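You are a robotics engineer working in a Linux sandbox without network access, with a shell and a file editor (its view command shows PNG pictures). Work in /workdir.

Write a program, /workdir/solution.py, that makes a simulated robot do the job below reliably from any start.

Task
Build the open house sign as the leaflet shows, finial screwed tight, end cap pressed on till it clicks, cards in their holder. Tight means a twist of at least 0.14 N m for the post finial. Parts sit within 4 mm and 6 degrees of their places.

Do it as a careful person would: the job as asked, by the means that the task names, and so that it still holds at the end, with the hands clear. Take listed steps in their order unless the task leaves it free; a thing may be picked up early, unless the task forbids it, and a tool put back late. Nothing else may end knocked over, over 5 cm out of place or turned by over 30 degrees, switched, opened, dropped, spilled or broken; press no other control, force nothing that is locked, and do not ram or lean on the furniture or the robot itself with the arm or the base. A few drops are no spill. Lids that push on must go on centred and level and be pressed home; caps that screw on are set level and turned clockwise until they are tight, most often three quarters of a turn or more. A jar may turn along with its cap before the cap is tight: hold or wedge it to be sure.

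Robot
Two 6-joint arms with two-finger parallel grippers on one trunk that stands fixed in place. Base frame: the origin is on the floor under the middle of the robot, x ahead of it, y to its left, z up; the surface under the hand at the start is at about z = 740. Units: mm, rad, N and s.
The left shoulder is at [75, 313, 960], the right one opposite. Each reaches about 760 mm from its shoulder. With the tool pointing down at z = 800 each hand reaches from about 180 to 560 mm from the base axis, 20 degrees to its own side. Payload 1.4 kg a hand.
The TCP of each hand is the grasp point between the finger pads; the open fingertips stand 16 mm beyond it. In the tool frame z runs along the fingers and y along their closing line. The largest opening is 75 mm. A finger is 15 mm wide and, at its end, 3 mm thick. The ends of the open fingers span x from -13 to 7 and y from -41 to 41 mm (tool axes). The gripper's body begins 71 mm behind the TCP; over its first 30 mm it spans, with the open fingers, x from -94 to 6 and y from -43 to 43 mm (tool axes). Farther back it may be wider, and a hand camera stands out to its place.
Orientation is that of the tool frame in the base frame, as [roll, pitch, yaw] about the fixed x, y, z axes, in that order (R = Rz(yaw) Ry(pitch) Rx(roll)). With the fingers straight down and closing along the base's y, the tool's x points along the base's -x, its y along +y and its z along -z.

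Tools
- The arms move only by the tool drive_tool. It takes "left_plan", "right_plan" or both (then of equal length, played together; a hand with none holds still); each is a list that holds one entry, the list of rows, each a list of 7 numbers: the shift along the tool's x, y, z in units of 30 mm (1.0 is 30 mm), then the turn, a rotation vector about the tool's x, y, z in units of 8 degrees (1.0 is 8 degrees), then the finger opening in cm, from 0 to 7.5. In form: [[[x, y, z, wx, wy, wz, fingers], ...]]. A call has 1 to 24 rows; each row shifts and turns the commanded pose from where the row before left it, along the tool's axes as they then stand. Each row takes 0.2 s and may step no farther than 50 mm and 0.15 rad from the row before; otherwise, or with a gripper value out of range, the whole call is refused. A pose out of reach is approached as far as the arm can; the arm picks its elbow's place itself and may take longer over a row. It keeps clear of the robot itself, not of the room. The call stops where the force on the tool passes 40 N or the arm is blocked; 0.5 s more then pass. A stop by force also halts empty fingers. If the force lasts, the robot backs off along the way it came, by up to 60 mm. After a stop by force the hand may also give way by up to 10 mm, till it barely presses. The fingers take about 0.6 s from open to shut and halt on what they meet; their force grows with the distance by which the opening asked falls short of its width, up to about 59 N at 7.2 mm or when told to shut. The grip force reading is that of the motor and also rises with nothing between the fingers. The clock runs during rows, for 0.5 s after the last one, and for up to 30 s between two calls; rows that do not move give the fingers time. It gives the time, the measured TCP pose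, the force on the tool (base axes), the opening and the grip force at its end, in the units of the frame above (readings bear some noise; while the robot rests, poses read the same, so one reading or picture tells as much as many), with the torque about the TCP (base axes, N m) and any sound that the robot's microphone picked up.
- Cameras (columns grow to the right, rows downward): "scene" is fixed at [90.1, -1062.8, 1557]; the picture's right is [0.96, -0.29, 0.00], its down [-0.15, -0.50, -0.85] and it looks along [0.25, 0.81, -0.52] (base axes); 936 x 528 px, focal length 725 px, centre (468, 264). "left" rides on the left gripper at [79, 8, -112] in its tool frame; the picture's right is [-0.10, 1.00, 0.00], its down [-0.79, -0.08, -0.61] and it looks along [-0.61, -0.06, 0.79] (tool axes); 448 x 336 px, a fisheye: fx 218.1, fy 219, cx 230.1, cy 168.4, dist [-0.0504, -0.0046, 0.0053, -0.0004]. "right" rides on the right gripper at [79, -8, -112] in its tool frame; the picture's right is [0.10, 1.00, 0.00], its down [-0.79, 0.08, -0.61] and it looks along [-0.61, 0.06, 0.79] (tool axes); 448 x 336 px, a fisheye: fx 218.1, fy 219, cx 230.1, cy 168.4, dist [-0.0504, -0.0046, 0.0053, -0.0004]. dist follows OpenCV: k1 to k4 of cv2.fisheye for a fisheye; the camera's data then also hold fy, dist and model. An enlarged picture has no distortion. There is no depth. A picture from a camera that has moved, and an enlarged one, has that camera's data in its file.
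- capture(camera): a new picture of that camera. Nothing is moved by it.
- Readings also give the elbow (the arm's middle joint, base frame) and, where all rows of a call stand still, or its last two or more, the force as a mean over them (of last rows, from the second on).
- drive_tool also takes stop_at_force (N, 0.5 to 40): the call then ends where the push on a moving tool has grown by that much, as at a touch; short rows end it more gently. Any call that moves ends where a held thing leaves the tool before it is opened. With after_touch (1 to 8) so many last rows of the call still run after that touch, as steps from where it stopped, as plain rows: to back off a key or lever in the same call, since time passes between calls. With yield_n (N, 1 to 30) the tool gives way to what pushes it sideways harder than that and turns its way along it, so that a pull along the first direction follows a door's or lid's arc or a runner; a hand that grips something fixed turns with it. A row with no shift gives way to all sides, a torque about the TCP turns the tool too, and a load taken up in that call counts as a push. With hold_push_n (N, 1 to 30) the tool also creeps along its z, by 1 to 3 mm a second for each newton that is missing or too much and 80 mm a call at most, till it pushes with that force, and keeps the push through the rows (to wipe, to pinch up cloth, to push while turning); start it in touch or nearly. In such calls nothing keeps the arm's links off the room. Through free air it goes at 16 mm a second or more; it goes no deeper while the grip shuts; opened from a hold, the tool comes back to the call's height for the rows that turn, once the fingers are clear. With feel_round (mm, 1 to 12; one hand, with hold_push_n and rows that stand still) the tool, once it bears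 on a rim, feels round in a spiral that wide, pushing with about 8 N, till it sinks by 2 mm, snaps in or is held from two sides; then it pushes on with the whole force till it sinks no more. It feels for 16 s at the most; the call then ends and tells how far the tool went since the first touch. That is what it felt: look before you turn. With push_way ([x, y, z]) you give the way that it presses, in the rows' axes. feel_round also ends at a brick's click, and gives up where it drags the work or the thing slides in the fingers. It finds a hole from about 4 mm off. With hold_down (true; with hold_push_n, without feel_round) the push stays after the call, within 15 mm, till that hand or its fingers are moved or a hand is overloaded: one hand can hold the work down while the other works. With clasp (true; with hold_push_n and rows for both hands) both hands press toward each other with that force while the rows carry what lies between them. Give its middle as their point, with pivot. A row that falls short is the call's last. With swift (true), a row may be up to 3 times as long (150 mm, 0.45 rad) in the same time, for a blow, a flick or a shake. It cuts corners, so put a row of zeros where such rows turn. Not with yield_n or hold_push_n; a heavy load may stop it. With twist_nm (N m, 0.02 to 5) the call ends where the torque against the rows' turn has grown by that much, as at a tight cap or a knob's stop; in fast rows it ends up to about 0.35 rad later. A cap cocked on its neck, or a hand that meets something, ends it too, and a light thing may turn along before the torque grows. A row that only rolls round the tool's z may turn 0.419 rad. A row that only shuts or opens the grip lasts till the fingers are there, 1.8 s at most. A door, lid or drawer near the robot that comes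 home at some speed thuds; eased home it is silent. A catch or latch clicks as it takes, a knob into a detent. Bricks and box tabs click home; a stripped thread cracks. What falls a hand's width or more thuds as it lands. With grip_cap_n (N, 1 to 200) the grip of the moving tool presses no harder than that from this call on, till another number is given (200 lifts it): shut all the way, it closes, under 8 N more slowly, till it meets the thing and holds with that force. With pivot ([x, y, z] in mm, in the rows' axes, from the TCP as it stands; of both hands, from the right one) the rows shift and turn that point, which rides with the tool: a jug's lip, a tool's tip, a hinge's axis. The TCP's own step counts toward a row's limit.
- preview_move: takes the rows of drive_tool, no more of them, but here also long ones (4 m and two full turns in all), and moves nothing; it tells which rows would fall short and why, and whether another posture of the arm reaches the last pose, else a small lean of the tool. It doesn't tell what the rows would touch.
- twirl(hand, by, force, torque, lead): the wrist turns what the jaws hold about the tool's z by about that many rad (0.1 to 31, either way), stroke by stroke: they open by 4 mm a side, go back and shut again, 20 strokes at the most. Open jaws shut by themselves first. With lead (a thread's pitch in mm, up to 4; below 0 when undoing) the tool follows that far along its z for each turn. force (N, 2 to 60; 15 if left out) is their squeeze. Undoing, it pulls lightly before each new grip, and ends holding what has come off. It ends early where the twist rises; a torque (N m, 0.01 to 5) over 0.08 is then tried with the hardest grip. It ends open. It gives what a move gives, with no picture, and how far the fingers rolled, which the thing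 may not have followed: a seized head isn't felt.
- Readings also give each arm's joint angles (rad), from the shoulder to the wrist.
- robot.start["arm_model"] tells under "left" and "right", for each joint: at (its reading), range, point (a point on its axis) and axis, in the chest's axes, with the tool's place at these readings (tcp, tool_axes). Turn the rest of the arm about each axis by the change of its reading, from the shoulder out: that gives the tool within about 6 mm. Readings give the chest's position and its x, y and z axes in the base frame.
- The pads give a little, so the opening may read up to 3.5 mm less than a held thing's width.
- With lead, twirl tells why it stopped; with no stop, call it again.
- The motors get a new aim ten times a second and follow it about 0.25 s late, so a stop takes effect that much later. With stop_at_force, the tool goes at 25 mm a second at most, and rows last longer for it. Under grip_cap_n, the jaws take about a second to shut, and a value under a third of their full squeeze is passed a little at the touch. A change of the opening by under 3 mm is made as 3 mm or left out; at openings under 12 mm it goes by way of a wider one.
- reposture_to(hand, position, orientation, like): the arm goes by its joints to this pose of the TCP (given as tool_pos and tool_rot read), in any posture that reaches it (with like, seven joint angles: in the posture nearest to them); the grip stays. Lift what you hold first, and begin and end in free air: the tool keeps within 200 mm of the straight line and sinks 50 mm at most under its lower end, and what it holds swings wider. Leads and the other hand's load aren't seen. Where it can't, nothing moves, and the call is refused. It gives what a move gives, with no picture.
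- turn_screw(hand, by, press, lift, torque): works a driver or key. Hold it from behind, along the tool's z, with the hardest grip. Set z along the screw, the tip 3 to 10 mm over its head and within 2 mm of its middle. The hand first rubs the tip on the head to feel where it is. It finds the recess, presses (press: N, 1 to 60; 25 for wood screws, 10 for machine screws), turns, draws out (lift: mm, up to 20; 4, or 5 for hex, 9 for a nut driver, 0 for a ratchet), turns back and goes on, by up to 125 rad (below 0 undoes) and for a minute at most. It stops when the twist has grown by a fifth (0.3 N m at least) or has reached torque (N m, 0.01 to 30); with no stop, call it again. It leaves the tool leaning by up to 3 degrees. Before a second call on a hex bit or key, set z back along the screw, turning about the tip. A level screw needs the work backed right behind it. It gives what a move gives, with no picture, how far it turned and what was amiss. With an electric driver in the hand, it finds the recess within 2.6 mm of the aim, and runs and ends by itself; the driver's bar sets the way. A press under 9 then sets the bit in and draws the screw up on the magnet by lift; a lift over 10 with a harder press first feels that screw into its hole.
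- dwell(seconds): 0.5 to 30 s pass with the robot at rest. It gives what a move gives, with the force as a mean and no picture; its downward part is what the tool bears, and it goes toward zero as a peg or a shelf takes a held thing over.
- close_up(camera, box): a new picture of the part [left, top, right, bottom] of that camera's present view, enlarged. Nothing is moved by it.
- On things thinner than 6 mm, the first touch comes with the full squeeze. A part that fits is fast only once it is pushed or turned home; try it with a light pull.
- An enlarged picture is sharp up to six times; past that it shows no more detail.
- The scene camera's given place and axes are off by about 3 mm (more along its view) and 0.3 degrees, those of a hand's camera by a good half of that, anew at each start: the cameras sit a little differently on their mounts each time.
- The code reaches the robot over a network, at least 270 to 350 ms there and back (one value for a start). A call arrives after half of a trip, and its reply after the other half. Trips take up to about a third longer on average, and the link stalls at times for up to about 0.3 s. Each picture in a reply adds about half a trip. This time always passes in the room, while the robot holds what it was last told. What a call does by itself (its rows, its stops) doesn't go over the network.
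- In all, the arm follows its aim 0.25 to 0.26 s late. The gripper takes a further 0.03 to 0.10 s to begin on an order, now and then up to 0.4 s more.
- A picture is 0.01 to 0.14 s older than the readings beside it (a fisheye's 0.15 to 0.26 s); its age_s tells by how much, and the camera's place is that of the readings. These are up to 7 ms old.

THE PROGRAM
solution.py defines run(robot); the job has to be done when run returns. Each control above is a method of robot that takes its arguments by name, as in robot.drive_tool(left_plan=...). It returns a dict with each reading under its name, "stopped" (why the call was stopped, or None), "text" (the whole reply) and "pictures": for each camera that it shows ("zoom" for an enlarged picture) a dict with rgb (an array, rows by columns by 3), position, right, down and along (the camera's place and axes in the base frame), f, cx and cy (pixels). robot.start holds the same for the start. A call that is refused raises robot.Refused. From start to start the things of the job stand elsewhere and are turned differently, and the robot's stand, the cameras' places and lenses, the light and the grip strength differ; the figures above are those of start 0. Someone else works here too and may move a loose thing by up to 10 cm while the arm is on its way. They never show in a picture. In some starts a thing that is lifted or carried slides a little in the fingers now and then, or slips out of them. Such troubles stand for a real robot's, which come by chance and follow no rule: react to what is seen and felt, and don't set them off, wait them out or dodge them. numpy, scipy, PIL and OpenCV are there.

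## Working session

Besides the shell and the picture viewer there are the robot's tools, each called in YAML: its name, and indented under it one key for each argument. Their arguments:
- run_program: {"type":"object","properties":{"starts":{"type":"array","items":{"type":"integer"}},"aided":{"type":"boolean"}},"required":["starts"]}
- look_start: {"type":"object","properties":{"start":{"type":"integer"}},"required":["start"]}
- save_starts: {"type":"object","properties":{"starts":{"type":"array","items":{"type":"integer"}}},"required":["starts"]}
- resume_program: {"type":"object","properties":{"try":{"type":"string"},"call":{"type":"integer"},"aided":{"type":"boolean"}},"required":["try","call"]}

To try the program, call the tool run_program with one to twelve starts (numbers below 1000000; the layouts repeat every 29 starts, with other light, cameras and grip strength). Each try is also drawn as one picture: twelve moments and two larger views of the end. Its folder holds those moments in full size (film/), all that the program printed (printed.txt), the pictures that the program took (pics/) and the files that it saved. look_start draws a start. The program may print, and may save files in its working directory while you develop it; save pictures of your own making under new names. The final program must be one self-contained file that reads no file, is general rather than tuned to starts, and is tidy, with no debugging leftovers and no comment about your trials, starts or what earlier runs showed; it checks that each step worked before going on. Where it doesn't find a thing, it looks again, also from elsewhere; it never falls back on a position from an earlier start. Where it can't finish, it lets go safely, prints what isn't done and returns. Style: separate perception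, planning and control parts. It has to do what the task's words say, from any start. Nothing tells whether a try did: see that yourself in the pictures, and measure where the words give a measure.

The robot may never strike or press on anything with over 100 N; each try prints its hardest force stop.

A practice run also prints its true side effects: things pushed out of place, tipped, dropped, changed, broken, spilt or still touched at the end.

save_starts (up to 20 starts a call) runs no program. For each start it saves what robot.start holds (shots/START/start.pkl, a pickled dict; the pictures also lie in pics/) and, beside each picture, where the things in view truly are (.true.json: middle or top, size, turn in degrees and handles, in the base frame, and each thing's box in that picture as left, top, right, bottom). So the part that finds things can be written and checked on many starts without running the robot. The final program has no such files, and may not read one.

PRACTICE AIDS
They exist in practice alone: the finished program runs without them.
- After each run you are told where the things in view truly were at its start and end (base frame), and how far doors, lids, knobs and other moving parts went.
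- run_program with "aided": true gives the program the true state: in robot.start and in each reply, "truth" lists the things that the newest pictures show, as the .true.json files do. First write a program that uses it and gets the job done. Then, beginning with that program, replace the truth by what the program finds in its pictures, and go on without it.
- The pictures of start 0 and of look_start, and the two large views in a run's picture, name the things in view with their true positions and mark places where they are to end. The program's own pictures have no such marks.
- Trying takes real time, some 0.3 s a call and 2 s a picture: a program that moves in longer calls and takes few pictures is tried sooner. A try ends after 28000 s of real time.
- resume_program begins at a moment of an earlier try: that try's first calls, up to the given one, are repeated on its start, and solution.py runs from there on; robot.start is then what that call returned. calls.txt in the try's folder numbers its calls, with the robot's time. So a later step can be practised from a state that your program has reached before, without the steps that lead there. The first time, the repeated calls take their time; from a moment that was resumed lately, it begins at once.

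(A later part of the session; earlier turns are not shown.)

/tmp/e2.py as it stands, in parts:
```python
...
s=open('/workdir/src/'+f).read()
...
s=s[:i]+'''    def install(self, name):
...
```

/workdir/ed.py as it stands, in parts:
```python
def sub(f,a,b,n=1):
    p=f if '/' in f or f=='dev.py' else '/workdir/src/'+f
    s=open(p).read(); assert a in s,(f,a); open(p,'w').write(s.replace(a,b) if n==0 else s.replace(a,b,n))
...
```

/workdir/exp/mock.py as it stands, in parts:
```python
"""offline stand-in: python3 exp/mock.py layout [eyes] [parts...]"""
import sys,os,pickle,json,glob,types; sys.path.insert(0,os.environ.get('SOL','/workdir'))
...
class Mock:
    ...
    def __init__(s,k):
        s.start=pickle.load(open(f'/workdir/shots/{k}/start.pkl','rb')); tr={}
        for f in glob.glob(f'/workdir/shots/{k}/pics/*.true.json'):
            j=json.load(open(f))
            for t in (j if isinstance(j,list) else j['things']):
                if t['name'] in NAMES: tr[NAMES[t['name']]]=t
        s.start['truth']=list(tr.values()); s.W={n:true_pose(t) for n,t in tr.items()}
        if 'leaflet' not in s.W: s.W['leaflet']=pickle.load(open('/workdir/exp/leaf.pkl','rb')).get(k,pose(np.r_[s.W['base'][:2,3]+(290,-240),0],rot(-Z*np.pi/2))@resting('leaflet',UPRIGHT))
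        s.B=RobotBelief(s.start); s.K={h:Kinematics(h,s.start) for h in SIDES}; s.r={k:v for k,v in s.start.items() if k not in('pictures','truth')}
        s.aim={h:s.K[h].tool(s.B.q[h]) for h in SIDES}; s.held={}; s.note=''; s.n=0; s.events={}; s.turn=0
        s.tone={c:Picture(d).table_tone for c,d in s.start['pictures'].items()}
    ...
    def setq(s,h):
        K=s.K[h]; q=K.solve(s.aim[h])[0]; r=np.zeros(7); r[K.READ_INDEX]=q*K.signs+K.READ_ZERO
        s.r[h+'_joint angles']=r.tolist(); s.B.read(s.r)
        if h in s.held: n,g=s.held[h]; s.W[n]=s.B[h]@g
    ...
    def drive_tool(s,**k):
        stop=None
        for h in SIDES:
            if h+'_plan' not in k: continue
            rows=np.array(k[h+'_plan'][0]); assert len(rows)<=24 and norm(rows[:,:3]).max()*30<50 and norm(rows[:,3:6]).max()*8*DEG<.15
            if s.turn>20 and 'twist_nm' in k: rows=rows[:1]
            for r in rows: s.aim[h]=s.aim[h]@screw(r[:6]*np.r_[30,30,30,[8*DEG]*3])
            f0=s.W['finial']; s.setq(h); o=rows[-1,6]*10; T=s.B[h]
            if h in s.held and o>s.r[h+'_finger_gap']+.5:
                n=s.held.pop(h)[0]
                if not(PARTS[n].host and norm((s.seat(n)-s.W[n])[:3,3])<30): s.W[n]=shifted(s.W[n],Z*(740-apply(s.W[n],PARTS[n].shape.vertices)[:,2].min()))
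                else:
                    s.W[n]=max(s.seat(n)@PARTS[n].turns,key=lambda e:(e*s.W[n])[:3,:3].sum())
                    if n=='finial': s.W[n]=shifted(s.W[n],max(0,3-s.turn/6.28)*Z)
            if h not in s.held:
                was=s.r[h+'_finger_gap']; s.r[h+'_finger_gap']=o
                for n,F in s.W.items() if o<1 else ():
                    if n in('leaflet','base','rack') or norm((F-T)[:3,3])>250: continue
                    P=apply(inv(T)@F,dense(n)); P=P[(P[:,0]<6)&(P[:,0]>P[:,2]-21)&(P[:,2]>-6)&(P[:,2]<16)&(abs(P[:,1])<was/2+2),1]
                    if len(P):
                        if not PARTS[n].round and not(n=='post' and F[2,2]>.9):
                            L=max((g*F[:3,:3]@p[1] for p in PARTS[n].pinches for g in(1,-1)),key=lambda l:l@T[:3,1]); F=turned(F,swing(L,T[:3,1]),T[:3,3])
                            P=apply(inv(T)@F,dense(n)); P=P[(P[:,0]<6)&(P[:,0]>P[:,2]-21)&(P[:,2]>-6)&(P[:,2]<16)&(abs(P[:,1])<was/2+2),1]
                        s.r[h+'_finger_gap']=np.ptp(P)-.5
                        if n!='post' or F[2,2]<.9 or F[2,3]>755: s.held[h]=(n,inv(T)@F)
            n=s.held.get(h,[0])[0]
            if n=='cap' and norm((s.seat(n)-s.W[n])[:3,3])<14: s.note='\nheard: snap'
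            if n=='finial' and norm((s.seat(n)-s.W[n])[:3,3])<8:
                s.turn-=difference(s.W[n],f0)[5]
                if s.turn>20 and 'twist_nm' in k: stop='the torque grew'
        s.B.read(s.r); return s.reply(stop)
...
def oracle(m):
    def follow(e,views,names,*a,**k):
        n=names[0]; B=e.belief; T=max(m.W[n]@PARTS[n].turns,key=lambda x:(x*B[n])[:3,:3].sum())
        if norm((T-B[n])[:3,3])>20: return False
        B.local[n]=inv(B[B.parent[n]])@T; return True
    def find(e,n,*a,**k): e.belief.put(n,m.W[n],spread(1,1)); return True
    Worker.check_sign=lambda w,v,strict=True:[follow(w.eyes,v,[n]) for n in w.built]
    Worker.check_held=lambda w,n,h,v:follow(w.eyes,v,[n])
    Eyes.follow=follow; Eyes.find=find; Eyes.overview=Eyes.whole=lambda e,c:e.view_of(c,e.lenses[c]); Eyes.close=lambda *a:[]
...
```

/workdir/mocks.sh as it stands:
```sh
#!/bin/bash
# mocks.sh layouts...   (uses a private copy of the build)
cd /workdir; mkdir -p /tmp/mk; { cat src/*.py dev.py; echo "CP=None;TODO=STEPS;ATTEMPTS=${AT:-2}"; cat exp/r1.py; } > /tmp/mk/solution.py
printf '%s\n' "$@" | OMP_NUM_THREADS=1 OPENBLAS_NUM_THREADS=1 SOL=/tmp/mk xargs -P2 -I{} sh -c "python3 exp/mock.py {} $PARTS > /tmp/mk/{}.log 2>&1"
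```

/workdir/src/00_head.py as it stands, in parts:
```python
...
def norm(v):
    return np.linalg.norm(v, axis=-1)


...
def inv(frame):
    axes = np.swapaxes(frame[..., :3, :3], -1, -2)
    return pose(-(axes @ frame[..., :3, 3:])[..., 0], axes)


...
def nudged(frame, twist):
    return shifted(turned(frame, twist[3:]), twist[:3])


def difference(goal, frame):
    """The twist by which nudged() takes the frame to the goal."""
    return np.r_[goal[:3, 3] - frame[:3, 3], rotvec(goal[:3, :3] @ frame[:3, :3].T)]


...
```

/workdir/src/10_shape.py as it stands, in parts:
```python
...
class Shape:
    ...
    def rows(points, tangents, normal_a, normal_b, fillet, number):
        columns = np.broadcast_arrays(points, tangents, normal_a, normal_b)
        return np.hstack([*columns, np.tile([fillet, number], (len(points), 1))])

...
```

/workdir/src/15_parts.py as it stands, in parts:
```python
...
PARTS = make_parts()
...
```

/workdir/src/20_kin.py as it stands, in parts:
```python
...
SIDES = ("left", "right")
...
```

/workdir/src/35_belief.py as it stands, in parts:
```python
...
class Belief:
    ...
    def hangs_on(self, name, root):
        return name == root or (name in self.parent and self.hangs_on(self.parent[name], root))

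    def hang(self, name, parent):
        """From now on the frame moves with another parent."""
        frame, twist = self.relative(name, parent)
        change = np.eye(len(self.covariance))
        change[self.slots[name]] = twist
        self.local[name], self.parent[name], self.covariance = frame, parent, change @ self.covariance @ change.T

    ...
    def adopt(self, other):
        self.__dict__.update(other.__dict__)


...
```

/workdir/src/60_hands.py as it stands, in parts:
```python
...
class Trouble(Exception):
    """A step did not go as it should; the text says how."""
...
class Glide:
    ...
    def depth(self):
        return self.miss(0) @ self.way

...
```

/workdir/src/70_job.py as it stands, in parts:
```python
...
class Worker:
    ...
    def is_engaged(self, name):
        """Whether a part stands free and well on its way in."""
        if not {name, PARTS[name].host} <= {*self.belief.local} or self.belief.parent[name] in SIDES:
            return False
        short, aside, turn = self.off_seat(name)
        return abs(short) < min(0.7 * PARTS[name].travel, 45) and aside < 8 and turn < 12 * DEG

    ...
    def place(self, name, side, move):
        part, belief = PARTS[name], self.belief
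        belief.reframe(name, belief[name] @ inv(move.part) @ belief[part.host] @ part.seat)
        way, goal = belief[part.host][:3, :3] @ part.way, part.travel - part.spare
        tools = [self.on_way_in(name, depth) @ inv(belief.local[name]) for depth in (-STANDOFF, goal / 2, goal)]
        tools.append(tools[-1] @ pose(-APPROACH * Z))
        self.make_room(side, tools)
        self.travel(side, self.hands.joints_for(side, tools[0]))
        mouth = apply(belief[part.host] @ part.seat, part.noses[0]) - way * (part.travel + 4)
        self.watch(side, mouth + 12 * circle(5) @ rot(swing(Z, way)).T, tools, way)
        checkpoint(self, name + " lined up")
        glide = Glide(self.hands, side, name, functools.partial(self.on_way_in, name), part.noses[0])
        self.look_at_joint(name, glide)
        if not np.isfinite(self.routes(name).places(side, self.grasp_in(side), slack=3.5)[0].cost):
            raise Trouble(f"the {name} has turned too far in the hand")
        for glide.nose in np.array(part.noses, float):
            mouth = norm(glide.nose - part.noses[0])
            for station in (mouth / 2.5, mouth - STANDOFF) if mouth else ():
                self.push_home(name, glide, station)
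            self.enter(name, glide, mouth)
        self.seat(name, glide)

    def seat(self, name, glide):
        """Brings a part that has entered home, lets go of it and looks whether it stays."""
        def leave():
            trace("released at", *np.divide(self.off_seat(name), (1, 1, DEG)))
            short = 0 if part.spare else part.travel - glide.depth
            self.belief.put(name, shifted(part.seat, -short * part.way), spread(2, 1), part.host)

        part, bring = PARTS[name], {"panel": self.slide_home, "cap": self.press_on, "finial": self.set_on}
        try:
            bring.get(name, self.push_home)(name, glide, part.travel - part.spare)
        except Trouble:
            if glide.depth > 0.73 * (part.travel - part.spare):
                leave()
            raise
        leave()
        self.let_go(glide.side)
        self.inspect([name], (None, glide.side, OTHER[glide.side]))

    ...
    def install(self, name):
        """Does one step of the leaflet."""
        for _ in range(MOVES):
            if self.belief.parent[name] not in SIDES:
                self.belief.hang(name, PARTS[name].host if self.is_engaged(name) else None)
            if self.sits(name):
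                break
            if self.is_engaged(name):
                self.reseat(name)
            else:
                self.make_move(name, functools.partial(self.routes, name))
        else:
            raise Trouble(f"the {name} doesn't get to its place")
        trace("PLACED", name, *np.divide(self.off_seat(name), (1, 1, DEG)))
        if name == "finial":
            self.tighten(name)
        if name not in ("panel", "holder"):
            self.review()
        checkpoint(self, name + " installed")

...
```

```bash
cd /workdir && cat src/35_belief.py src/38_eyes.py
```

```text
# ======================================================================================
# Perception: what is known of where things are
# ======================================================================================

class Belief:
    """A tree of frames with one covariance of all their errors, each a twist in the frame's own axes."""

    def __init__(self):
        self.local, self.parent, self.slots = {}, {}, {}
        self.covariance = np.zeros((0, 0))

    def enter(self, name, covariance):
        """Gives a name errors that are independent of all others."""
        if name not in self.slots:
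            self.slots[name] = slice(len(self.covariance), len(self.covariance) + len(covariance))
            self.covariance = np.pad(self.covariance, (0, len(covariance)))
        slot = self.slots[name]
        self.covariance[slot, :] = self.covariance[:, slot] = 0
        self.loosen(name, covariance)

    def loosen(self, name, covariance):
        self.covariance[self.slots[name], self.slots[name]] += covariance

    def fade(self, name, kept, covariance):
        """Keeps a share of a frame's errors and renews the rest, so that its doubt tends toward a covariance."""
        self.covariance[self.slots[name], :] *= kept
        self.covariance[:, self.slots[name]] *= kept
        self.loosen(name, (1 - kept ** 2) * covariance)

    def put(self, name, frame, covariance, parent=None):
        self.local[name], self.parent[name] = frame, parent
        self.enter(name, covariance)

    def forget(self, name):
        self.local.pop(name, None)
        self.parent.pop(name, None)

    def locate(self, name):
        """A frame's pose in the room, and its twist for each error."""
        if name is None:
            return pose(), np.zeros((6, len(self.covariance)))
        above, twist = self.locate(self.parent[name])
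        twist = adjoint(inv(self.local[name])) @ twist
        twist[:, self.slots[name]] += np.eye(6)
        return above @ self.local[name], twist

    def __getitem__(self, name):
        return self.locate(name)[0]

    def relative(self, name, to):
        (frame, twist), (origin, origin_twist) = self.locate(name), self.locate(to)
        return inv(origin) @ frame, twist - adjoint(inv(frame) @ origin) @ origin_twist

    def hangs_on(self, name, root):
        return name == root or (name in self.parent and self.hangs_on(self.parent[name], root))

    def hang(self, name, parent):
        """From now on the frame moves with another parent."""
        frame, twist = self.relative(name, parent)
        change = np.eye(len(self.covariance))
        change[self.slots[name]] = twist
        self.local[name], self.parent[name], self.covariance = frame, parent, change @ self.covariance @ change.T

    def reframe(self, name, like):
        """Describes a symmetric part by that one of its equal poses which is most like a given pose."""
        wanted = inv(self[name]) @ like
        turn = max(PARTS[name].turns, key=lambda each: (each * wanted).sum())
        change = np.eye(len(self.covariance))
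        change[self.slots[name], self.slots[name]] = adjoint(inv(turn))
        self.local[name], self.covariance = self.local[name] @ turn, change @ self.covariance @ change.T

    def poses(self):
        return {name: self[name] for name in self.local if name in PARTS}

    def corrected(self, errors=None):
        """A copy with errors put right."""
        out = copy.deepcopy(self)
        if errors is not None:
            out.correct(errors)
        return out

    def correct(self, errors):
        for name in self.local:
            self.local[name] = self.local[name] @ screw(errors[self.slots[name]])

    def adopt(self, other):
        self.__dict__.update(other.__dict__)


class RobotBelief(Belief):
    """A belief that also holds the hands, whose poses follow from the joints, and the cameras."""

    FLAWS = np.r_[np.array([0, 0.4, 0, 0, 0, 0]) * DEG, 0, 0, -1.6, np.array([0, -1, 0, 0.04, 0.04, 0.45, 0.95]) * DEG]
    FLAW_DOUBTS = np.r_[np.array([0.8, 0.8, 0.6, 2.2, 2, 5]) * DEG, 7, 6, 2.5,
                        np.array([0.2, 0.5, 0.1, 0.03, 0.03, 0.25, 0.4]) * DEG]
    HAND_DOUBT = spread(0.8, 0.18)

    def __init__(self, start):
        super().__init__()
        self.arms = {side: Kinematics(side, start) for side in SIDES}
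        self.q, self.gap, self.wrists = {}, {}, {}
        self.put("scene camera", camera_pose(start["pictures"]["scene"]), spread((3, 3, 6), 0.3))
        for side, arm in self.arms.items():
            self.q[side] = arm.angles(start[f"{side}_joint angles"])
            mount = inv(arm.tool(self.q[side])) @ camera_pose(start["pictures"][side])
            arm.flaws = self.FLAWS.copy()
            self.enter(f"{side} arm", np.diag(self.FLAW_DOUBTS ** 2))
            self.put(side, pose(), self.HAND_DOUBT, f"{side} arm")
            self.put(f"{side} camera", mount, spread(1.5, 0.2), side)
        self.read(start)

    def read(self, reply):
        """Takes in new readings. What the arm's model leaves unexplained changes as the arm moves."""
        for side, arm in self.arms.items():
            q = arm.angles(reply[f"{side}_joint angles"])
            moved = np.abs(q - self.q[side]).max()
            if moved > 0:
                kept = 0.85 * np.exp(-moved / 0.3)
                self.doubt_arm(side, 0.04 * np.sqrt(min(moved, 1)))
                self.fade(side, kept, self.HAND_DOUBT)
                self.local[side] = screw(kept * unscrew(self.local[side]))
            self.q[side], self.gap[side] = q, reply[f"{side}_finger_gap"]
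        self.follow_joints()

    def doubt_arm(self, side, share):
        self.fade(f"{side} arm", np.sqrt(1 - share ** 2), np.diag(self.FLAW_DOUBTS ** 2))

    def follow_joints(self):
        for side, arm in self.arms.items():
            tool = arm.tool(self.q[side])
            joints = np.kron(np.eye(2), tool[:3, :3].T) @ arm.jacobian(self.q[side])
            sags = (joints * arm.loads(self.q[side]))[:, 1:5]
            self.wrists[f"{side} arm"] = tool, np.hstack([joints, adjoint(inv(tool) @ arm.foot()), sags])

    def locate(self, name):
        if name not in self.wrists:
            return super().locate(name)
        twist = np.zeros((6, len(self.covariance)))
        tool, twist[:, self.slots[name]] = self.wrists[name]
        return tool, twist

    def correct(self, errors):
        super().correct(errors)
        for side, arm in self.arms.items():
            arm.flaws = arm.flaws + errors[self.slots[f"{side} arm"]]
        self.follow_joints()

    def bodies(self, side, boom=True):
        return self.arms[side].bodies(self.q[side], self.gap[side], boom)

    def load(self, side):
        """The part in a hand and its pose there."""
        return next(((name, self.local[name]) for name in PARTS if self.parent.get(name) == side), None)


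@dataclass
class View:
    """A picture, the name of its camera's frame, and the robot's bodies as placed in that frame."""

    picture: Picture
    camera: str
    robot: list

    def things(self, belief, poses, *left_out):
        back = inv(belief[self.camera])
        return self.robot + [(shape, back @ frame) for shape, frame in surroundings(poses, *left_out)]


@dataclass
class Sighting:
    """A belief fitted to pictures."""

    belief: Belief
    expected: float = 0.0  # how many edge points were to be seen
    found: float = 0.0     # the share of them that was found
    weakest: float = 0.0   # the least such share among the edges that fix any one motion of the first part

    @property
    def merit(self):
        return min(self.found, 0.2 + self.weakest) * (self.expected >= 15)


def surroundings(poses, *left_out):
    return [TABLE, STAND] + [(PARTS[name].shape, frame) for name, frame in poses.items() if name not in left_out]


def mark_evidence(belief, views, name):
    """From -1 to 1: whether a part's print and openings show where they should."""
    votes = []
    for view, (low, high) in itertools.product(views, MARKS[name]):
        frame = belief.relative(name, view.camera)[0]
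        grid = apply(frame, np.stack(np.meshgrid(*(np.arange(a, b + 1, 2.5) for a, b in zip(low, high))), -1).squeeze())
        pixels, spots = view.picture.project(grid), grid.reshape(-1, 3)
        free = cast(view.things(belief, belief.poses()), unit(spots))[0] > norm(spots) - 1
        if free.all() and view.picture.shows(pixels).all() and abs(unit(spots[0]) @ frame[:3, :3] @ np.equal(low, high)) > 0.3:
            shades = tone(view.picture.colours(pixels))[..., 2]
            busy = sum(np.diff(shades, axis=axis).var() for axis in (0, 1)) / 0.09 ** 2
            votes.append((busy - 1) / (busy + 1))
    return np.mean(votes or 0)


def fit(belief, views, names, most=160):
    """Fits the edges of parts to pictures, correcting all that their places there depend on."""
    errors = np.zeros(len(belief.covariance))
    for attempt in range(3):
        now, probes, twists, owners = belief.corrected(errors), [], [], []
        poses = now.poses()
        for view, name in itertools.product(views, names):
            frame, twist = now.relative(name, view.camera)
            doubt = twist @ belief.covariance @ twist.T / (30 if attempt else 1)
            each = Probes(view.picture, PARTS[name].shape, frame, view.things(now, poses, name), doubt, most)
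            if each.count:
                probes, twists, owners = probes + [each], twists + [twist], owners + [name]
        if not probes:
            return Sighting(belief)
        match = Match(probes, twists)
        step = match.best_errors(belief.covariance, errors, searching=not attempt) - errors
        errors += step
        if np.abs(match.gain @ step).max() < 2:
            break
    support, after = match.pull(match.gain @ step)[0], belief.corrected(errors)
    information = (match.gain.T * support * match.weights) @ match.gain
    covariance = np.linalg.solve(np.eye(len(errors)) + belief.covariance @ information, belief.covariance)
    after.covariance = (covariance + covariance.T) / 2
    bearing = np.vstack([each.bearing * (name == names[0]) for each, name in zip(probes, owners)])
    found, expected = ((bearing.T * share * match.worth) @ bearing + prior * np.eye(6) for share, prior in ((support, 1), (1, 2)))
    weakest = np.linalg.eigvals(np.linalg.solve(expected, found)).real.min()
    return Sighting(after, match.worth.sum(), support @ match.worth / match.worth.sum(), weakest)


# ======================================================================================
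# Perception: taking pictures and following parts in them
# ======================================================================================

class Eyes:
    WELL_SEEN, RECOGNISED, SEEN = 0.55, 0.46, 0.36  # merits of a sighting

    def __init__(self, robot, belief):
        self.robot, self.belief = robot, belief
        self.lenses = {camera: Picture(robot.start["pictures"][camera]) for camera in (*SIDES, "scene")}
        self.tones = {camera: [lens.table_tone] for camera, lens in self.lenses.items()}

    def view_of(self, camera, picture):
        back = inv(self.belief[f"{camera} camera"])
        robot = [(shape, back @ frame) for side in SIDES for shape, frame in self.belief.bodies(side, side != camera)]
        return View(picture, f"{camera} camera", robot)

    def overview(self, camera):
        """A whole picture that shows much of the table, from which the camera's colour cast is learnt."""
        picture = Picture(self.robot.capture(camera=camera)["pictures"][camera])
        self.tones[camera].append(picture.table_tone)
        return self.view_of(camera, picture)

    def whole(self, camera):
        data = self.robot.capture(camera=camera)["pictures"][camera]
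        return self.view_of(camera, Picture(data, np.median(self.tones[camera], 0)))

    def close(self, camera, centre, radius):
        """A list with an enlarged view of a ball in the room; it is empty if the camera looks elsewhere."""
        lens, seen = self.lenses[camera], apply(inv(self.belief[f"{camera} camera"]), centre)
        if seen[2] < 20 or not lens.shows(lens.project(seen)):
            return []
        widest = (lens.size if lens.bulge is None else lens.size[[1, 1]]) / 2 - 0.01
        half = widest * np.clip(radius / norm(seen) * lens.focal[1] / widest[1], 1 / 6, 0.7)
        middle = np.clip(lens.project(seen), half + 0.005, lens.size - half - 0.005)
        data = self.robot.close_up(camera=camera, box=np.r_[middle - half, middle + half].tolist())["pictures"]["zoom"]
        return [self.view_of(camera, Picture(data, np.median(self.tones[camera], 0)))]

    def in_sight(self, camera, spots, *left_out):
        """The share of spots that nothing hides from a camera."""
        view = self.view_of(camera, self.lenses[camera])
        seen = apply(inv(self.belief[view.camera]), spots)
        free = cast(view.things(self.belief, self.belief.poses(), *left_out), unit(seen))[0] > norm(seen)
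        return np.mean(free & view.picture.shows(view.picture.project(seen)) & (seen[:, 2] > 0))

    def best_fit(self, views, names, doubts):
        """Fits parts to views, allowing the first of them ever more of a move."""
        best = None
        for doubt in doubts:
            trial = self.belief.corrected()
            trial.loosen(names[0], doubt)
            sighting = fit(trial, views, names)
            if best is None or sighting.merit > best.merit + 0.04 + 6 / max(sighting.expected, 1):
                best = sighting
            if best.merit > self.WELL_SEEN or not best.merit:
                break
        trace_fit(self.belief, best, views, names)
        return best

    def recalibrated(self, sighting, views, names):
        """A sighting, or a better one in which the flaws of an arm whose camera disagrees are found anew."""
        for side in SIDES:
            if sighting.found < 0.62 and sighting.expected > 150 and any(view.camera == f"{side} camera" for view in views):
                trial = sighting.belief.corrected()
                trial.doubt_arm(side, 0.6)
                other = fit(trial, views, names)
                if other.expected > 150 and other.found > max(sighting.found + 0.04, 0.42):
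                    trace("RECAL", side, sighting.expected, sighting.found, other.found, difference(other.belief[side], sighting.belief[side]) / (1, 1, 1, DEG, DEG, DEG))
                    sighting = other
        return sighting

    def follow(self, views, names, doubts, least=SEEN):
        """Corrects the belief by a sighting of parts. False if they aren't where they were, None if they are hidden."""
        best = self.best_fit(views, names, doubts)
        if best.merit > least:
            self.belief.adopt(best.belief)
        return bool(best.merit > least) if best.merit else None

    def close_ups(self, name, at, count=2):
        """Enlarged views of a part at a pose, from the cameras that see it best."""
        shape, skin = PARTS[name].shape, apply(at, part_skin(name))
        middle = apply(at, shape.middle)
        merits = {camera: self.in_sight(camera, skin, name) - norm(self.belief[f"{camera} camera"][:3, 3] - middle) / 5000
                  for camera in self.lenses}
        return [view for camera in sorted(merits, key=merits.get)[-count:] if merits[camera] > 0.1
                for view in self.close(camera, middle, shape.radius + 25)]

    def try_guess(self, name, guess, views, raised):
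        """The best sighting of a part near a guessed pose, which may be the wrong way round."""
        part, sightings = PARTS[name], []
        views = views if name == "leaflet" else self.close_ups(name, guess)
        on_axis = abs(guess[2, 2]) > 0.99
        count = 1 if on_axis and (part.symmetry > 1 or part.footing) else 8 if part.round else 2
        tilt = 14 if raised else 2 if part.footing or (part.round and not on_axis) else 0.02 if name == "base" else 0.2
        for k in range(count):
            trial, at = self.belief.corrected(), turned(guess, 2 * np.pi * k / count * Z, apply(guess, part.shape.middle))
            trial.put(name, at, on_table(at, 3 + part.shape.radius / 25, min(400 / part.shape.radius, 12), tilt, part.shape.middle))
            for other, slot in RACK_SLOTS.items() if name == "rack" else ():
                if other not in self.belief.slots:
                    trial.put(other, slot, spread((1, 0.5, 0.2), (2, 0.2, 0.5)), name)
            sightings.append(fit(trial, views, [name]))
        best = max(sightings, key=lambda each: each.merit)
        if name in MARKS and best.merit > self.SEEN:
            best = self.right_way_round(name, best.belief, views)
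        trace_fit(best.belief, best, views, [name])
        return best

    def right_way_round(self, name, belief, views):
        """The best sighting among poses with the same outline. A part that is new hasn't been turned over."""
        options, at = [], belief[name]
        for twin in twins_of(name):
            if name in self.belief.slots or (at @ twin)[2, :3] @ at[2, :3] > 0.9:
                trial = belief.corrected()
                trial.put(name, at @ twin, on_table(at @ twin, 1.5, 0.7, 1, PARTS[name].shape.middle))
                sighting = fit(trial, views, [name])
                bonus = 0.15 * mark_evidence(sighting.belief, views, name) + 0.04 * alike(twin, pose(), 1, 1)
                options.append((sighting.found + bonus, sighting))
        trace("twins", name, [f"{100 * each.found:.0f}{100 * (score - each.found):+.0f}" for score, each in options])
        return max(options, key=lambda option: option[0])[1]

    def guesses(self, name, scan, raised):
        """The poses at which a part is to be tried: where it may have stayed, and where a scan suggests."""
        belief, part = self.belief, PARTS[name]
        rests = part.rests if name in belief.slots else part.rests[:1]
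        rated = sorted((guess for rest in rests for guess in scan.guesses(name, rest, raised, 4)), key=lambda guess: -guess[0])
        guesses = [at for merit, at in rated[:6] if merit > max(0.12, 0.6 * rated[0][0])]
        if raised:
            supports = Space([(PARTS[other].shape, belief[other]) for other in ("base", "rack") if other in belief.local])
            return [at for at in guesses if supports.clearance(at[None], part_skin(name))[0] < 3]
        if name in RACK_SLOTS and "rack" in belief.local:
            guesses.insert(len(rests) - 1, belief["rack"] @ RACK_SLOTS[name])
        return guesses

    def find(self, name, overviews, missed=False):
        """Looks for a part where it last was, then wherever whole pictures suggest. True if it is found.

        One that is missed may also lie on the base or the rack, or lean against them.
        """
        belief, part = self.belief, PARTS[name]
        least, best = self.RECOGNISED if part.host else self.SEEN, Sighting(belief)
        if name in belief.local:
            best = self.best_fit(overviews + self.close_ups(name, belief[name]), [name], [on_table(belief[name], 1, 1)])
        for raised in (0, 14) if missed and part.host and name in belief.slots else (0,):
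            if best.merit > (self.WELL_SEEN if missed else least):
                break
            scan = Scan(belief, overviews, {other: at for other, at in belief.poses().items() if not belief.hangs_on(other, name)})
            for count, guess in enumerate(self.guesses(name, scan, raised), 1):
                best = max(best, self.try_guess(name, guess, overviews, raised), key=lambda each: each.merit)
                if best.merit > self.WELL_SEEN and (name not in belief.slots or count >= len(part.rests)):
                    break
            trace("FIND", name, raised, best.merit, name in best.belief.local and off_truth(name, best.belief[name]))
        if best.merit > least:
            belief.adopt(best.belief)
            for other in RACK_SLOTS:
                if belief.hangs_on(other, "rack"):
                    belief.hang(other, None)
        return best.merit > least


def on_table(frame, mm, degrees, tilt=0.0, pivot=(0, 0, 0)):
    """The doubt of a pose that may slide on the table and turn about one of its points."""
    lever = adjoint(pose(pivot))
    return lever @ in_own_axes(frame, spread((mm, mm, tilt / 3), (tilt, tilt, degrees))) @ lever.T
```

```bash
cd /workdir && cat dev.py ms.sh tr.sh; ls runs/mock9 runs/mock13; tail -n 40 runs/mock9/trace.txt 2>/dev/null | cut -c1-170
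```

```text
# ---- development only
import pickle, time, os, traceback
np.set_printoptions(precision=2, suppress=True, linewidth=200)
LIMIT = 4200
DEV = dict(log=None, n=0, calls=0, pics=0, t0=time.time(), truth={}, robot=None)
def trace(*a):
    if DEV['log'] is None: DEV['log'] = open('trace.txt', 'w')
    print('%d %.0fs' % (DEV['calls'], time.time() - DEV['t0']), *[round(float(x), 2) if isinstance(x, (float, np.floating)) else x for x in a], file=DEV['log'], flush=True)
def overlay(belief, view, names):
    im = np.ascontiguousarray(view.picture.rgb.astype('u1')); poses = belief.poses()
    for n in names:
        p = Probes(view.picture, PARTS[n].shape, belief.relative(n, view.camera)[0], view.things(belief, poses, n), spread(0, 0), 260)
        if p.count:
            for u, v in zip(p.pixels, Match([p], [np.eye(6)]).pull(np.zeros(p.count))[0]):
                cv2.circle(im, tuple(int(x) for x in u * 16), 10, (0, 255, 0) if v > .35 else (255, 0, 255), -1, cv2.LINE_AA, 4)
    if im.shape[1] > 448: im = cv2.resize(im[:, 204:732], (448, 448), interpolation=cv2.INTER_AREA)
    return np.pad(im, ((0, 448 - len(im)), (0, 0), (0, 0)))
def trace_fit(belief, s, views, names):
    if not views or DEV.get('quiet'): return
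    DEV['n'] += 1; n = names[0]; c = views[0].camera; m = PARTS[n].shape.middle
    a, b = belief.relative(n, c)[0], s.belief.relative(n, c)[0]
    trace('fit#%d' % DEV['n'], n + '+' * (len(names) - 1), 'n%d f%d w%d moved %.1fmm %.1fdeg' % (s.expected, 100 * s.found, 100 * s.weakest, norm(apply(a, m) - apply(b, m)), norm(difference(a, b)[3:]) / DEG))
    if n != 'base' or s.found < .45 or DEV.get('all'):
        show = set(names) | {k for k in s.belief.poses() if k == 'base' or s.belief.parent[k] in PARTS}
        cv2.imwrite('f%03d.jpg' % DEV['n'], np.hstack([overlay(s.belief, v, show) for v in views])[..., ::-1])
def checkpoint(w, tag):
    keep = {k: v for k, v in vars(w).items() if k not in ('belief', 'eyes', 'hands', 'last_hold')}
    b = dict(vars(w.belief)); b['arms'] = {s: a.flaws for s, a in b['arms'].items()}
    pickle.dump((keep, b, w.eyes.tones, {k: getattr(w.hands, k) for k in ('aim', 'opening', 'droop')}, {**DEV['start']}), open('cp_%d.pkl' % DEV['calls'], 'wb'))
    trace('checkpoint', tag)
def restore(cls, robot, path):
    keep, b, tones, h, start = pickle.load(open(path, 'rb')); robot.start = DEV['start'] = start
    w = cls(robot); vars(w).update(keep); w.eyes.tones = tones; vars(w.hands).update(h)
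    for s, f in b.pop('arms').items(): w.belief.arms[s].flaws = f
    vars(w.belief).update(b); DEV['calls'] = int(path.split('_')[-1][:-4]); return w
NAMES = {'sign base': 'base', 'sign parts rack': 'rack', 'sign post': 'post', 'sign arm': 'arm', 'brass locking peg': 'peg', 'hanging sign panel': 'panel', 'rider strip': 'rider', 'card holder': 'holder', 'sales card pack': 'cards', 'arm end cap': 'cap', 'post finial': 'finial', 'sign leaflet': 'leaflet'}
def true_pose(t):
    n = NAMES[t['name']]; T = pose(np.r_[t['centre'][:2], 0], rot(Z * t['yaw'] * DEG)) @ resting(n, PARTS[n].rests[0])
    if n in ('panel', 'rider'): T[2, 3] = t['foot_top_z'][0]
    return T
def off_truth(n, at):
    if n not in DEV['truth']: return ''
    T = true_pose(DEV['truth'][n]); m = PARTS[n].shape.middle
    return 'off %.0fmm %.0fdeg' % (norm(apply(at, m) - DEV['truth'][n]['centre']), min(norm(difference(at @ u, T)[3:]) for u in PARTS[n].turns) / DEG)
def sign_truth():
    t = DEV['truth']; out = []
    if 'base' not in t: return ''
    x = rot(Z * t['base']['yaw'] * DEG)[:, 0]
    for a, b, d in (('post', 'base', -85), ('arm', 'post', 84), ('panel', 'arm', 16.5), ('rider', 'arm', 16.5)):
        if a in t and b in t and norm(np.subtract(t[a]['centre'], t[b]['centre'])[:2] - d * x[:2]) < 60: out.append('%s%+.1f' % (a[:2], np.subtract(t[a]['centre'], t[b]['centre']) @ x - d) + ('z%d' % t[a]['centre'][2] if a == 'rider' else ''))
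    return 'true ' + ' '.join(out)
class Spy:
    def __init__(s, robot): s.r = robot; s.start = DEV['start'] = robot.start; s.Refused = robot.Refused; s.note(robot.start)
    def note(s, r):
        for t in r.get('truth', []):
            if t['name'] in NAMES: DEV['truth'][NAMES[t['name']]] = t
    def __getattr__(s, name):
        def f(**k):
            if time.time() - DEV['t0'] > LIMIT: raise SystemExit('time limit')
            try: r = getattr(s.r, name)(**k)
            except s.Refused as e: trace('REFUSED', name, e); raise
            DEV['calls'] += 1; s.note(r)
            if 'chest axes' in r['text']:
                extra = r['text'].split('chest axes')[-1].split('\n')[1:]
                if extra: trace('TEXT', name, ' | '.join(extra)[:330])
            return r
        return f
#!/bin/bash
# ms.sh prefix: one line per try with its troubles
for d in $(ls -dv /workdir/runs/$1*); do echo "${d##*/} $(tail -1 $d/trace.txt | cut -d' ' -f2) $(grep -c PLACED $d/trace.txt) $(grep -E 'END|TROUBLE' $d/trace.txt | cut -d' ' -f3- | sed -E 's/TROUBLE (the )?//; s/no way is found to bring the (.*) to its place/NOWAY \1/; s/a move was stopped.*(left the tool).*/DROP/; s/a move was stopped.*(limit).*/FORCE/' | uniq -c | sed -E 's/^ *1 //; s/^ *//' | tr '\n' '|' | cut -c1-${W:-230})"; done
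#!/bin/bash
# tr.sh run [pattern]   (exact run name, else prefix; env F first field, W width, T tail, A/B = awk from/to patterns)
p=/workdir/runs/${1%/}; if [ -d $p ]; then ds=$p; else ds=$(ls -dv $p*); fi
for d in $ds; do [ "$ds" != $p ] && echo "== ${d##*_}"
awk -v a="${A:-.}" -v b="${B:-^$}" '$0~a{f=1} f{print} f&&$0~b{exit}' $d/trace.txt | grep -E "${2:-.}" | cut -d' ' -f${F:-3}- | sed -E 's/([0-9]\.[0-9])[0-9]/\1/g; s/ +/ /g; s/\[ /[/g; s/ \]/]/g; s/-?\b0\.0?([] ])/0\1/g' | cut -c1-${W:-150} | tail -${T:-1000}; done 2>&1 | head -${H:-120}
runs/mock13:
cp_106.pkl
cp_113.pkl
cp_115.pkl
cp_126.pkl
cp_13.pkl
cp_133.pkl
cp_142.pkl
cp_149.pkl
cp_157.pkl
cp_164.pkl
cp_172.pkl
cp_179.pkl
cp_187.pkl
cp_200.pkl
cp_208.pkl
cp_21.pkl
cp_215.pkl
cp_223.pkl
cp_23.pkl
cp_230.pkl
cp_238.pkl
cp_245.pkl
cp_253.pkl
cp_266.pkl
cp_274.pkl
cp_281.pkl
cp_289.pkl
cp_296.pkl
cp_304.pkl
cp_311.pkl
cp_319.pkl
cp_332.pkl
cp_34.pkl
cp_340.pkl
cp_347.pkl
cp_35.pkl
cp_355.pkl
cp_362.pkl
cp_370.pkl
cp_377.pkl
cp_385.pkl
cp_398.pkl
cp_406.pkl
cp_413.pkl
cp_42.pkl
cp_421.pkl
cp_428.pkl
cp_43.pkl
cp_436.pkl
cp_44.pkl
cp_443.pkl
cp_45.pkl
cp_451.pkl
cp_464.pkl
cp_472.pkl
cp_479.pkl
cp_487.pkl
cp_494.pkl
cp_502.pkl
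cp_509.pkl
cp_517.pkl
cp_56.pkl
cp_57.pkl
cp_81.pkl
cp_83.pkl
cp_98.pkl
tb1.pkl
tb2.pkl
trace.txt

runs/mock9:
cp_111.pkl
cp_13.pkl
cp_135.pkl
cp_148.pkl
cp_157.pkl
cp_165.pkl
cp_168.pkl
cp_179.pkl
cp_187.pkl
cp_196.pkl
cp_20.pkl
cp_205.pkl
cp_21.pkl
cp_214.pkl
cp_223.pkl
cp_232.pkl
cp_241.pkl
cp_250.pkl
cp_263.pkl
cp_272.pkl
cp_281.pkl
cp_29.pkl
cp_290.pkl
cp_300.pkl
cp_309.pkl
cp_31.pkl
cp_318.pkl
cp_327.pkl
cp_34.pkl
cp_340.pkl
cp_349.pkl
cp_358.pkl
cp_36.pkl
cp_367.pkl
cp_37.pkl
cp_377.pkl
cp_386.pkl
cp_395.pkl
cp_404.pkl
cp_417.pkl
cp_426.pkl
cp_435.pkl
cp_444.pkl
cp_45.pkl
cp_454.pkl
cp_46.pkl
cp_463.pkl
cp_472.pkl
cp_481.pkl
cp_49.pkl
cp_494.pkl
cp_503.pkl
cp_512.pkl
cp_52.pkl
cp_521.pkl
cp_53.pkl
cp_531.pkl
cp_540.pkl
cp_549.pkl
cp_558.pkl
cp_571.pkl
cp_580.pkl
cp_589.pkl
cp_598.pkl
cp_60.pkl
cp_608.pkl
cp_617.pkl
cp_62.pkl
cp_626.pkl
cp_635.pkl
cp_64.pkl
cp_66.pkl
cp_67.pkl
cp_77.pkl
cp_78.pkl
cp_81.pkl
cp_85.pkl
cp_93.pkl
cp_95.pkl
cp_96.pkl
cp_99.pkl
tb1.pkl
tb2.pkl
trace.txt
101 66s steer -11.0 [ 1.89 -0.92  2.63] [-0.03  0.08 -0.5 ]
102 66s steer -8.0 [ 0.76 -0.37  1.05] [-0.03  0.07 -0.5 ]
102 66s seen -8.37 [0.76 0.   1.05] [-0.03  0.07 -0.5 ]
103 66s steer -5.0 [ 0.38 -0.19  0.53] [-0.03  0.07 -0.5 ]
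104 66s steer -2.5 [ 0.22 -0.11  0.33] [-0.02  0.07 -0.51]
105 66s edge [ 0.  8. 11.] -> 14.14 [-1.66  0.   -0.19]
105 66s seen 14.14 [-1.66  0.   -0.19] [-0.39 -0.29  0.61]
105 66s ENTERED arm 0
106 66s press 26.14 1.5 0 -> 29.63 [-1.67  0.    0.61] [-0.15 -0.3   0.47] [-0.5, 0.6, -0.3]
107 66s press 41.63 1.5 0 -> 45.12 [-1.74  0.    0.61] [-0.15 -0.32  0.48] [-0.5, 0.6, -0.3]
108 66s press 57.0 1.5 0 -> 60.51 [-1.8   0.    0.61] [-0.14 -0.32  0.48] [-0.5, 0.6, -0.3]
108 66s seen 60.51 [-1.8   0.    0.61] [-0.14 -0.32  0.48]
109 66s released at -4.07 1.94 0.45
111 66s SIGN {'arm': '0.0/0.0'} true 
111 66s checkpoint arm place
111 66s PLACED arm 0.0 0.0 0.0
111 66s checkpoint arm installed
115 77s steer -30.0 [ 0.33  0.57 -2.18] [-0.39  0.37  0.36]
116 77s steer -16 [ 0.13  0.21 -0.91] [-0.38  0.38  0.36]
117 77s steer -6 [ 0.06  0.09 -0.48] [-0.37  0.39  0.36]
118 77s steer 0 [ 0.03  0.05 -0.3 ] [-0.37  0.39  0.36]
120 77s slide [-0.01  0.06 -0.42  0.01 -0.04 -0.04] [-0.4, -1.1, 0.3]
126 77s UNSURE 0 []
126 77s MOVE post take right 5.32  
129 77s steer -30.0 [ 0.25  0.84 -2.65] [-0.51  0.4   0.44]
130 77s steer -30.0 [ 0.1   0.34 -1.06] [-0.51  0.4   0.44]
131 77s steer -16 [ 0.04  0.15 -0.57] [-0.5   0.41  0.44]
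132 77s steer -6 [ 0.02  0.08 -0.37] [-0.49  0.42  0.44]
133 77s steer 0 [ 0.01  0.04 -0.24] [-0.49  0.42  0.44]
134 77s gap 27.74 28
135 77s held [-0.24 -0.   -0.01 -0.   -0.42 -0.  ]
135 77s checkpoint post take
135 77s MOVE post hand over right 14.72  
138 79s steer -30.0 [ 1.48  0.34 -1.29] [0.11 0.27 0.45]
139 79s steer -16 [ 0.98 -0.05  0.39] [0.05 0.15 0.46]
140 79s steer -6 [ 0.48 -0.06  0.22] [0.03 0.15 0.46]
141 79s steer 0 [ 0.28 -0.06  0.14] [0.02 0.15 0.46]
142 79s gap 0.0 28
142 79s TROUBLE the fingers shut to 0 mm on the post
144 79s END CRASH KeyError('post') [('locate', 903), ('locate', 998), ('locate', 903), ('locate', 998), ('__getitem__', 909), ('poses', 934)]
```

```bash
cd /workdir && cat > /tmp/e1.py <<'EOF'
from ed import *
J='src/70_job.py'
sub(J,'''            if self.belief.parent[name] not in SIDES:
                self.belief.hang(name, PARTS[name].host if self.is_engaged(name) else None)
''','''            if not self.is_engaged(name) and name in self.belief.parent.values():
                raise Trouble(f"the {name} is out of its seat, with other parts on it")
            if self.belief.parent[name] not in SIDES:
                self.belief.hang(name, PARTS[name].host if self.is_engaged(name) else None)
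''')
sub(J,'''        self.seat(name, glide)

    def seat(self, name, glide):
        """Brings a part that has entered home, lets go of it and looks whether it stays."""
''','''        self.seat(name, glide, 0.73 * goal)

    def seat(self, name, glide, safe_depth=-np.inf):
        """Brings a part that has entered home, lets go of it and looks whether it stays.

        If it sticks, it is kept in the hand unless it is past the safe depth.
        """
''')
sub(J,'''            if glide.depth > 0.73 * (part.travel - part.spare):
''','''            if glide.depth > safe_depth:
''')
sub('src/35_belief.py','''        self.local.pop(name, None)
        self.parent.pop(name, None)
''','''        for each in [each for each in self.local if self.hangs_on(each, name)]:
            del self.local[each], self.parent[each]
''')
sub('src/38_eyes.py','''    def follow(self, views, names, doubts, least=SEEN):''','''    def follow(self, views, names, doubts):''')
sub('src/38_eyes.py','''        if best.merit > least:
            self.belief.adopt(best.belief)
        return bool(best.merit > least) if best.merit else None''','''        if best.merit > self.SEEN:
            self.belief.adopt(best.belief)
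        return bool(best.merit > self.SEEN) if best.merit else None''')
M='exp/mock.py'
sub(M,'''            f0=s.W['finial']; s.setq(h); o=rows[-1,6]*10; T=s.B[h]
''','''            f0=s.W['finial']; T0=s.B[h]; s.setq(h); o=rows[-1,6]*10; T=s.B[h]
            if o>1: s.posting.discard(h)
            if h in s.posting and len(k)<3 and 'left_plan' not in k or h in s.posting and 'right_plan' not in k:
                b0=s.W['base']; D=nudged(b0,difference(T@inv(T0)@b0,b0)*(1,1,0,0,0,1))@inv(b0)
                for n in [n for n in s.W if n=='base' or PARTS[n].host and norm((s.seat(n)-s.W[n])[:3,3])<30]: s.W[n]=D@s.W[n]
''')
sub(M,'''s.held[h]=(n,inv(T)@F)
''','''s.held[h]=(n,inv(T)@F)
                        else: s.posting.add(h)
''')
sub(M,"s.held={}; s.note=''","s.held={}; s.posting=set(); s.note=''")
sub(M,"lambda w,v,strict=True:[follow(w.eyes,v,[n]) for n in w.built]","lambda w,v,strict=True:[follow(w.eyes,v,[n]) for n in w.built][0]")
EOF
PYTHONPATH=/workdir python3 /tmp/e1.py && grep -n "follow(" src/*.py | cut -c1-170; rm -rf runs/mock*; time ./mocks.sh 9 13 5 2; ./ms.sh mock
```

```text
src/38_eyes.py:72:    def follow(self, views, names, doubts):
src/70_job.py:134:                    self.eyes.follow(views, [name], [spread(0, 0)])
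src/70_job.py:145:        return self.eyes.follow(views, [name], [on_table(at, 0.5, 0.5), on_table(at, 6, 8, 1)])
src/70_job.py:471:            names = [name for name in names if not self.eyes.follow(views, [name], [PLAY[name], spread(4 + slides[name], 3)])]
mock2 53s 10 2 left hand can't reach that far|END undone ['finial', 'holder', 'cards'] true |
mock5 70s 10 left hand can't reach that far|right hand can't reach that far|END undone ['finial', 'holder', 'cards'] true |
mock9 113s 10 left hand can't reach that far|right hand can't reach that far|END undone ['finial', 'holder', 'cards'] true |
mock13 113s 10 left hand can't reach that far|right hand can't reach that far|END undone ['finial', 'holder', 'cards'] true |
real	3m4.667s
user	5m36.496s
sys	0m9.713s
```

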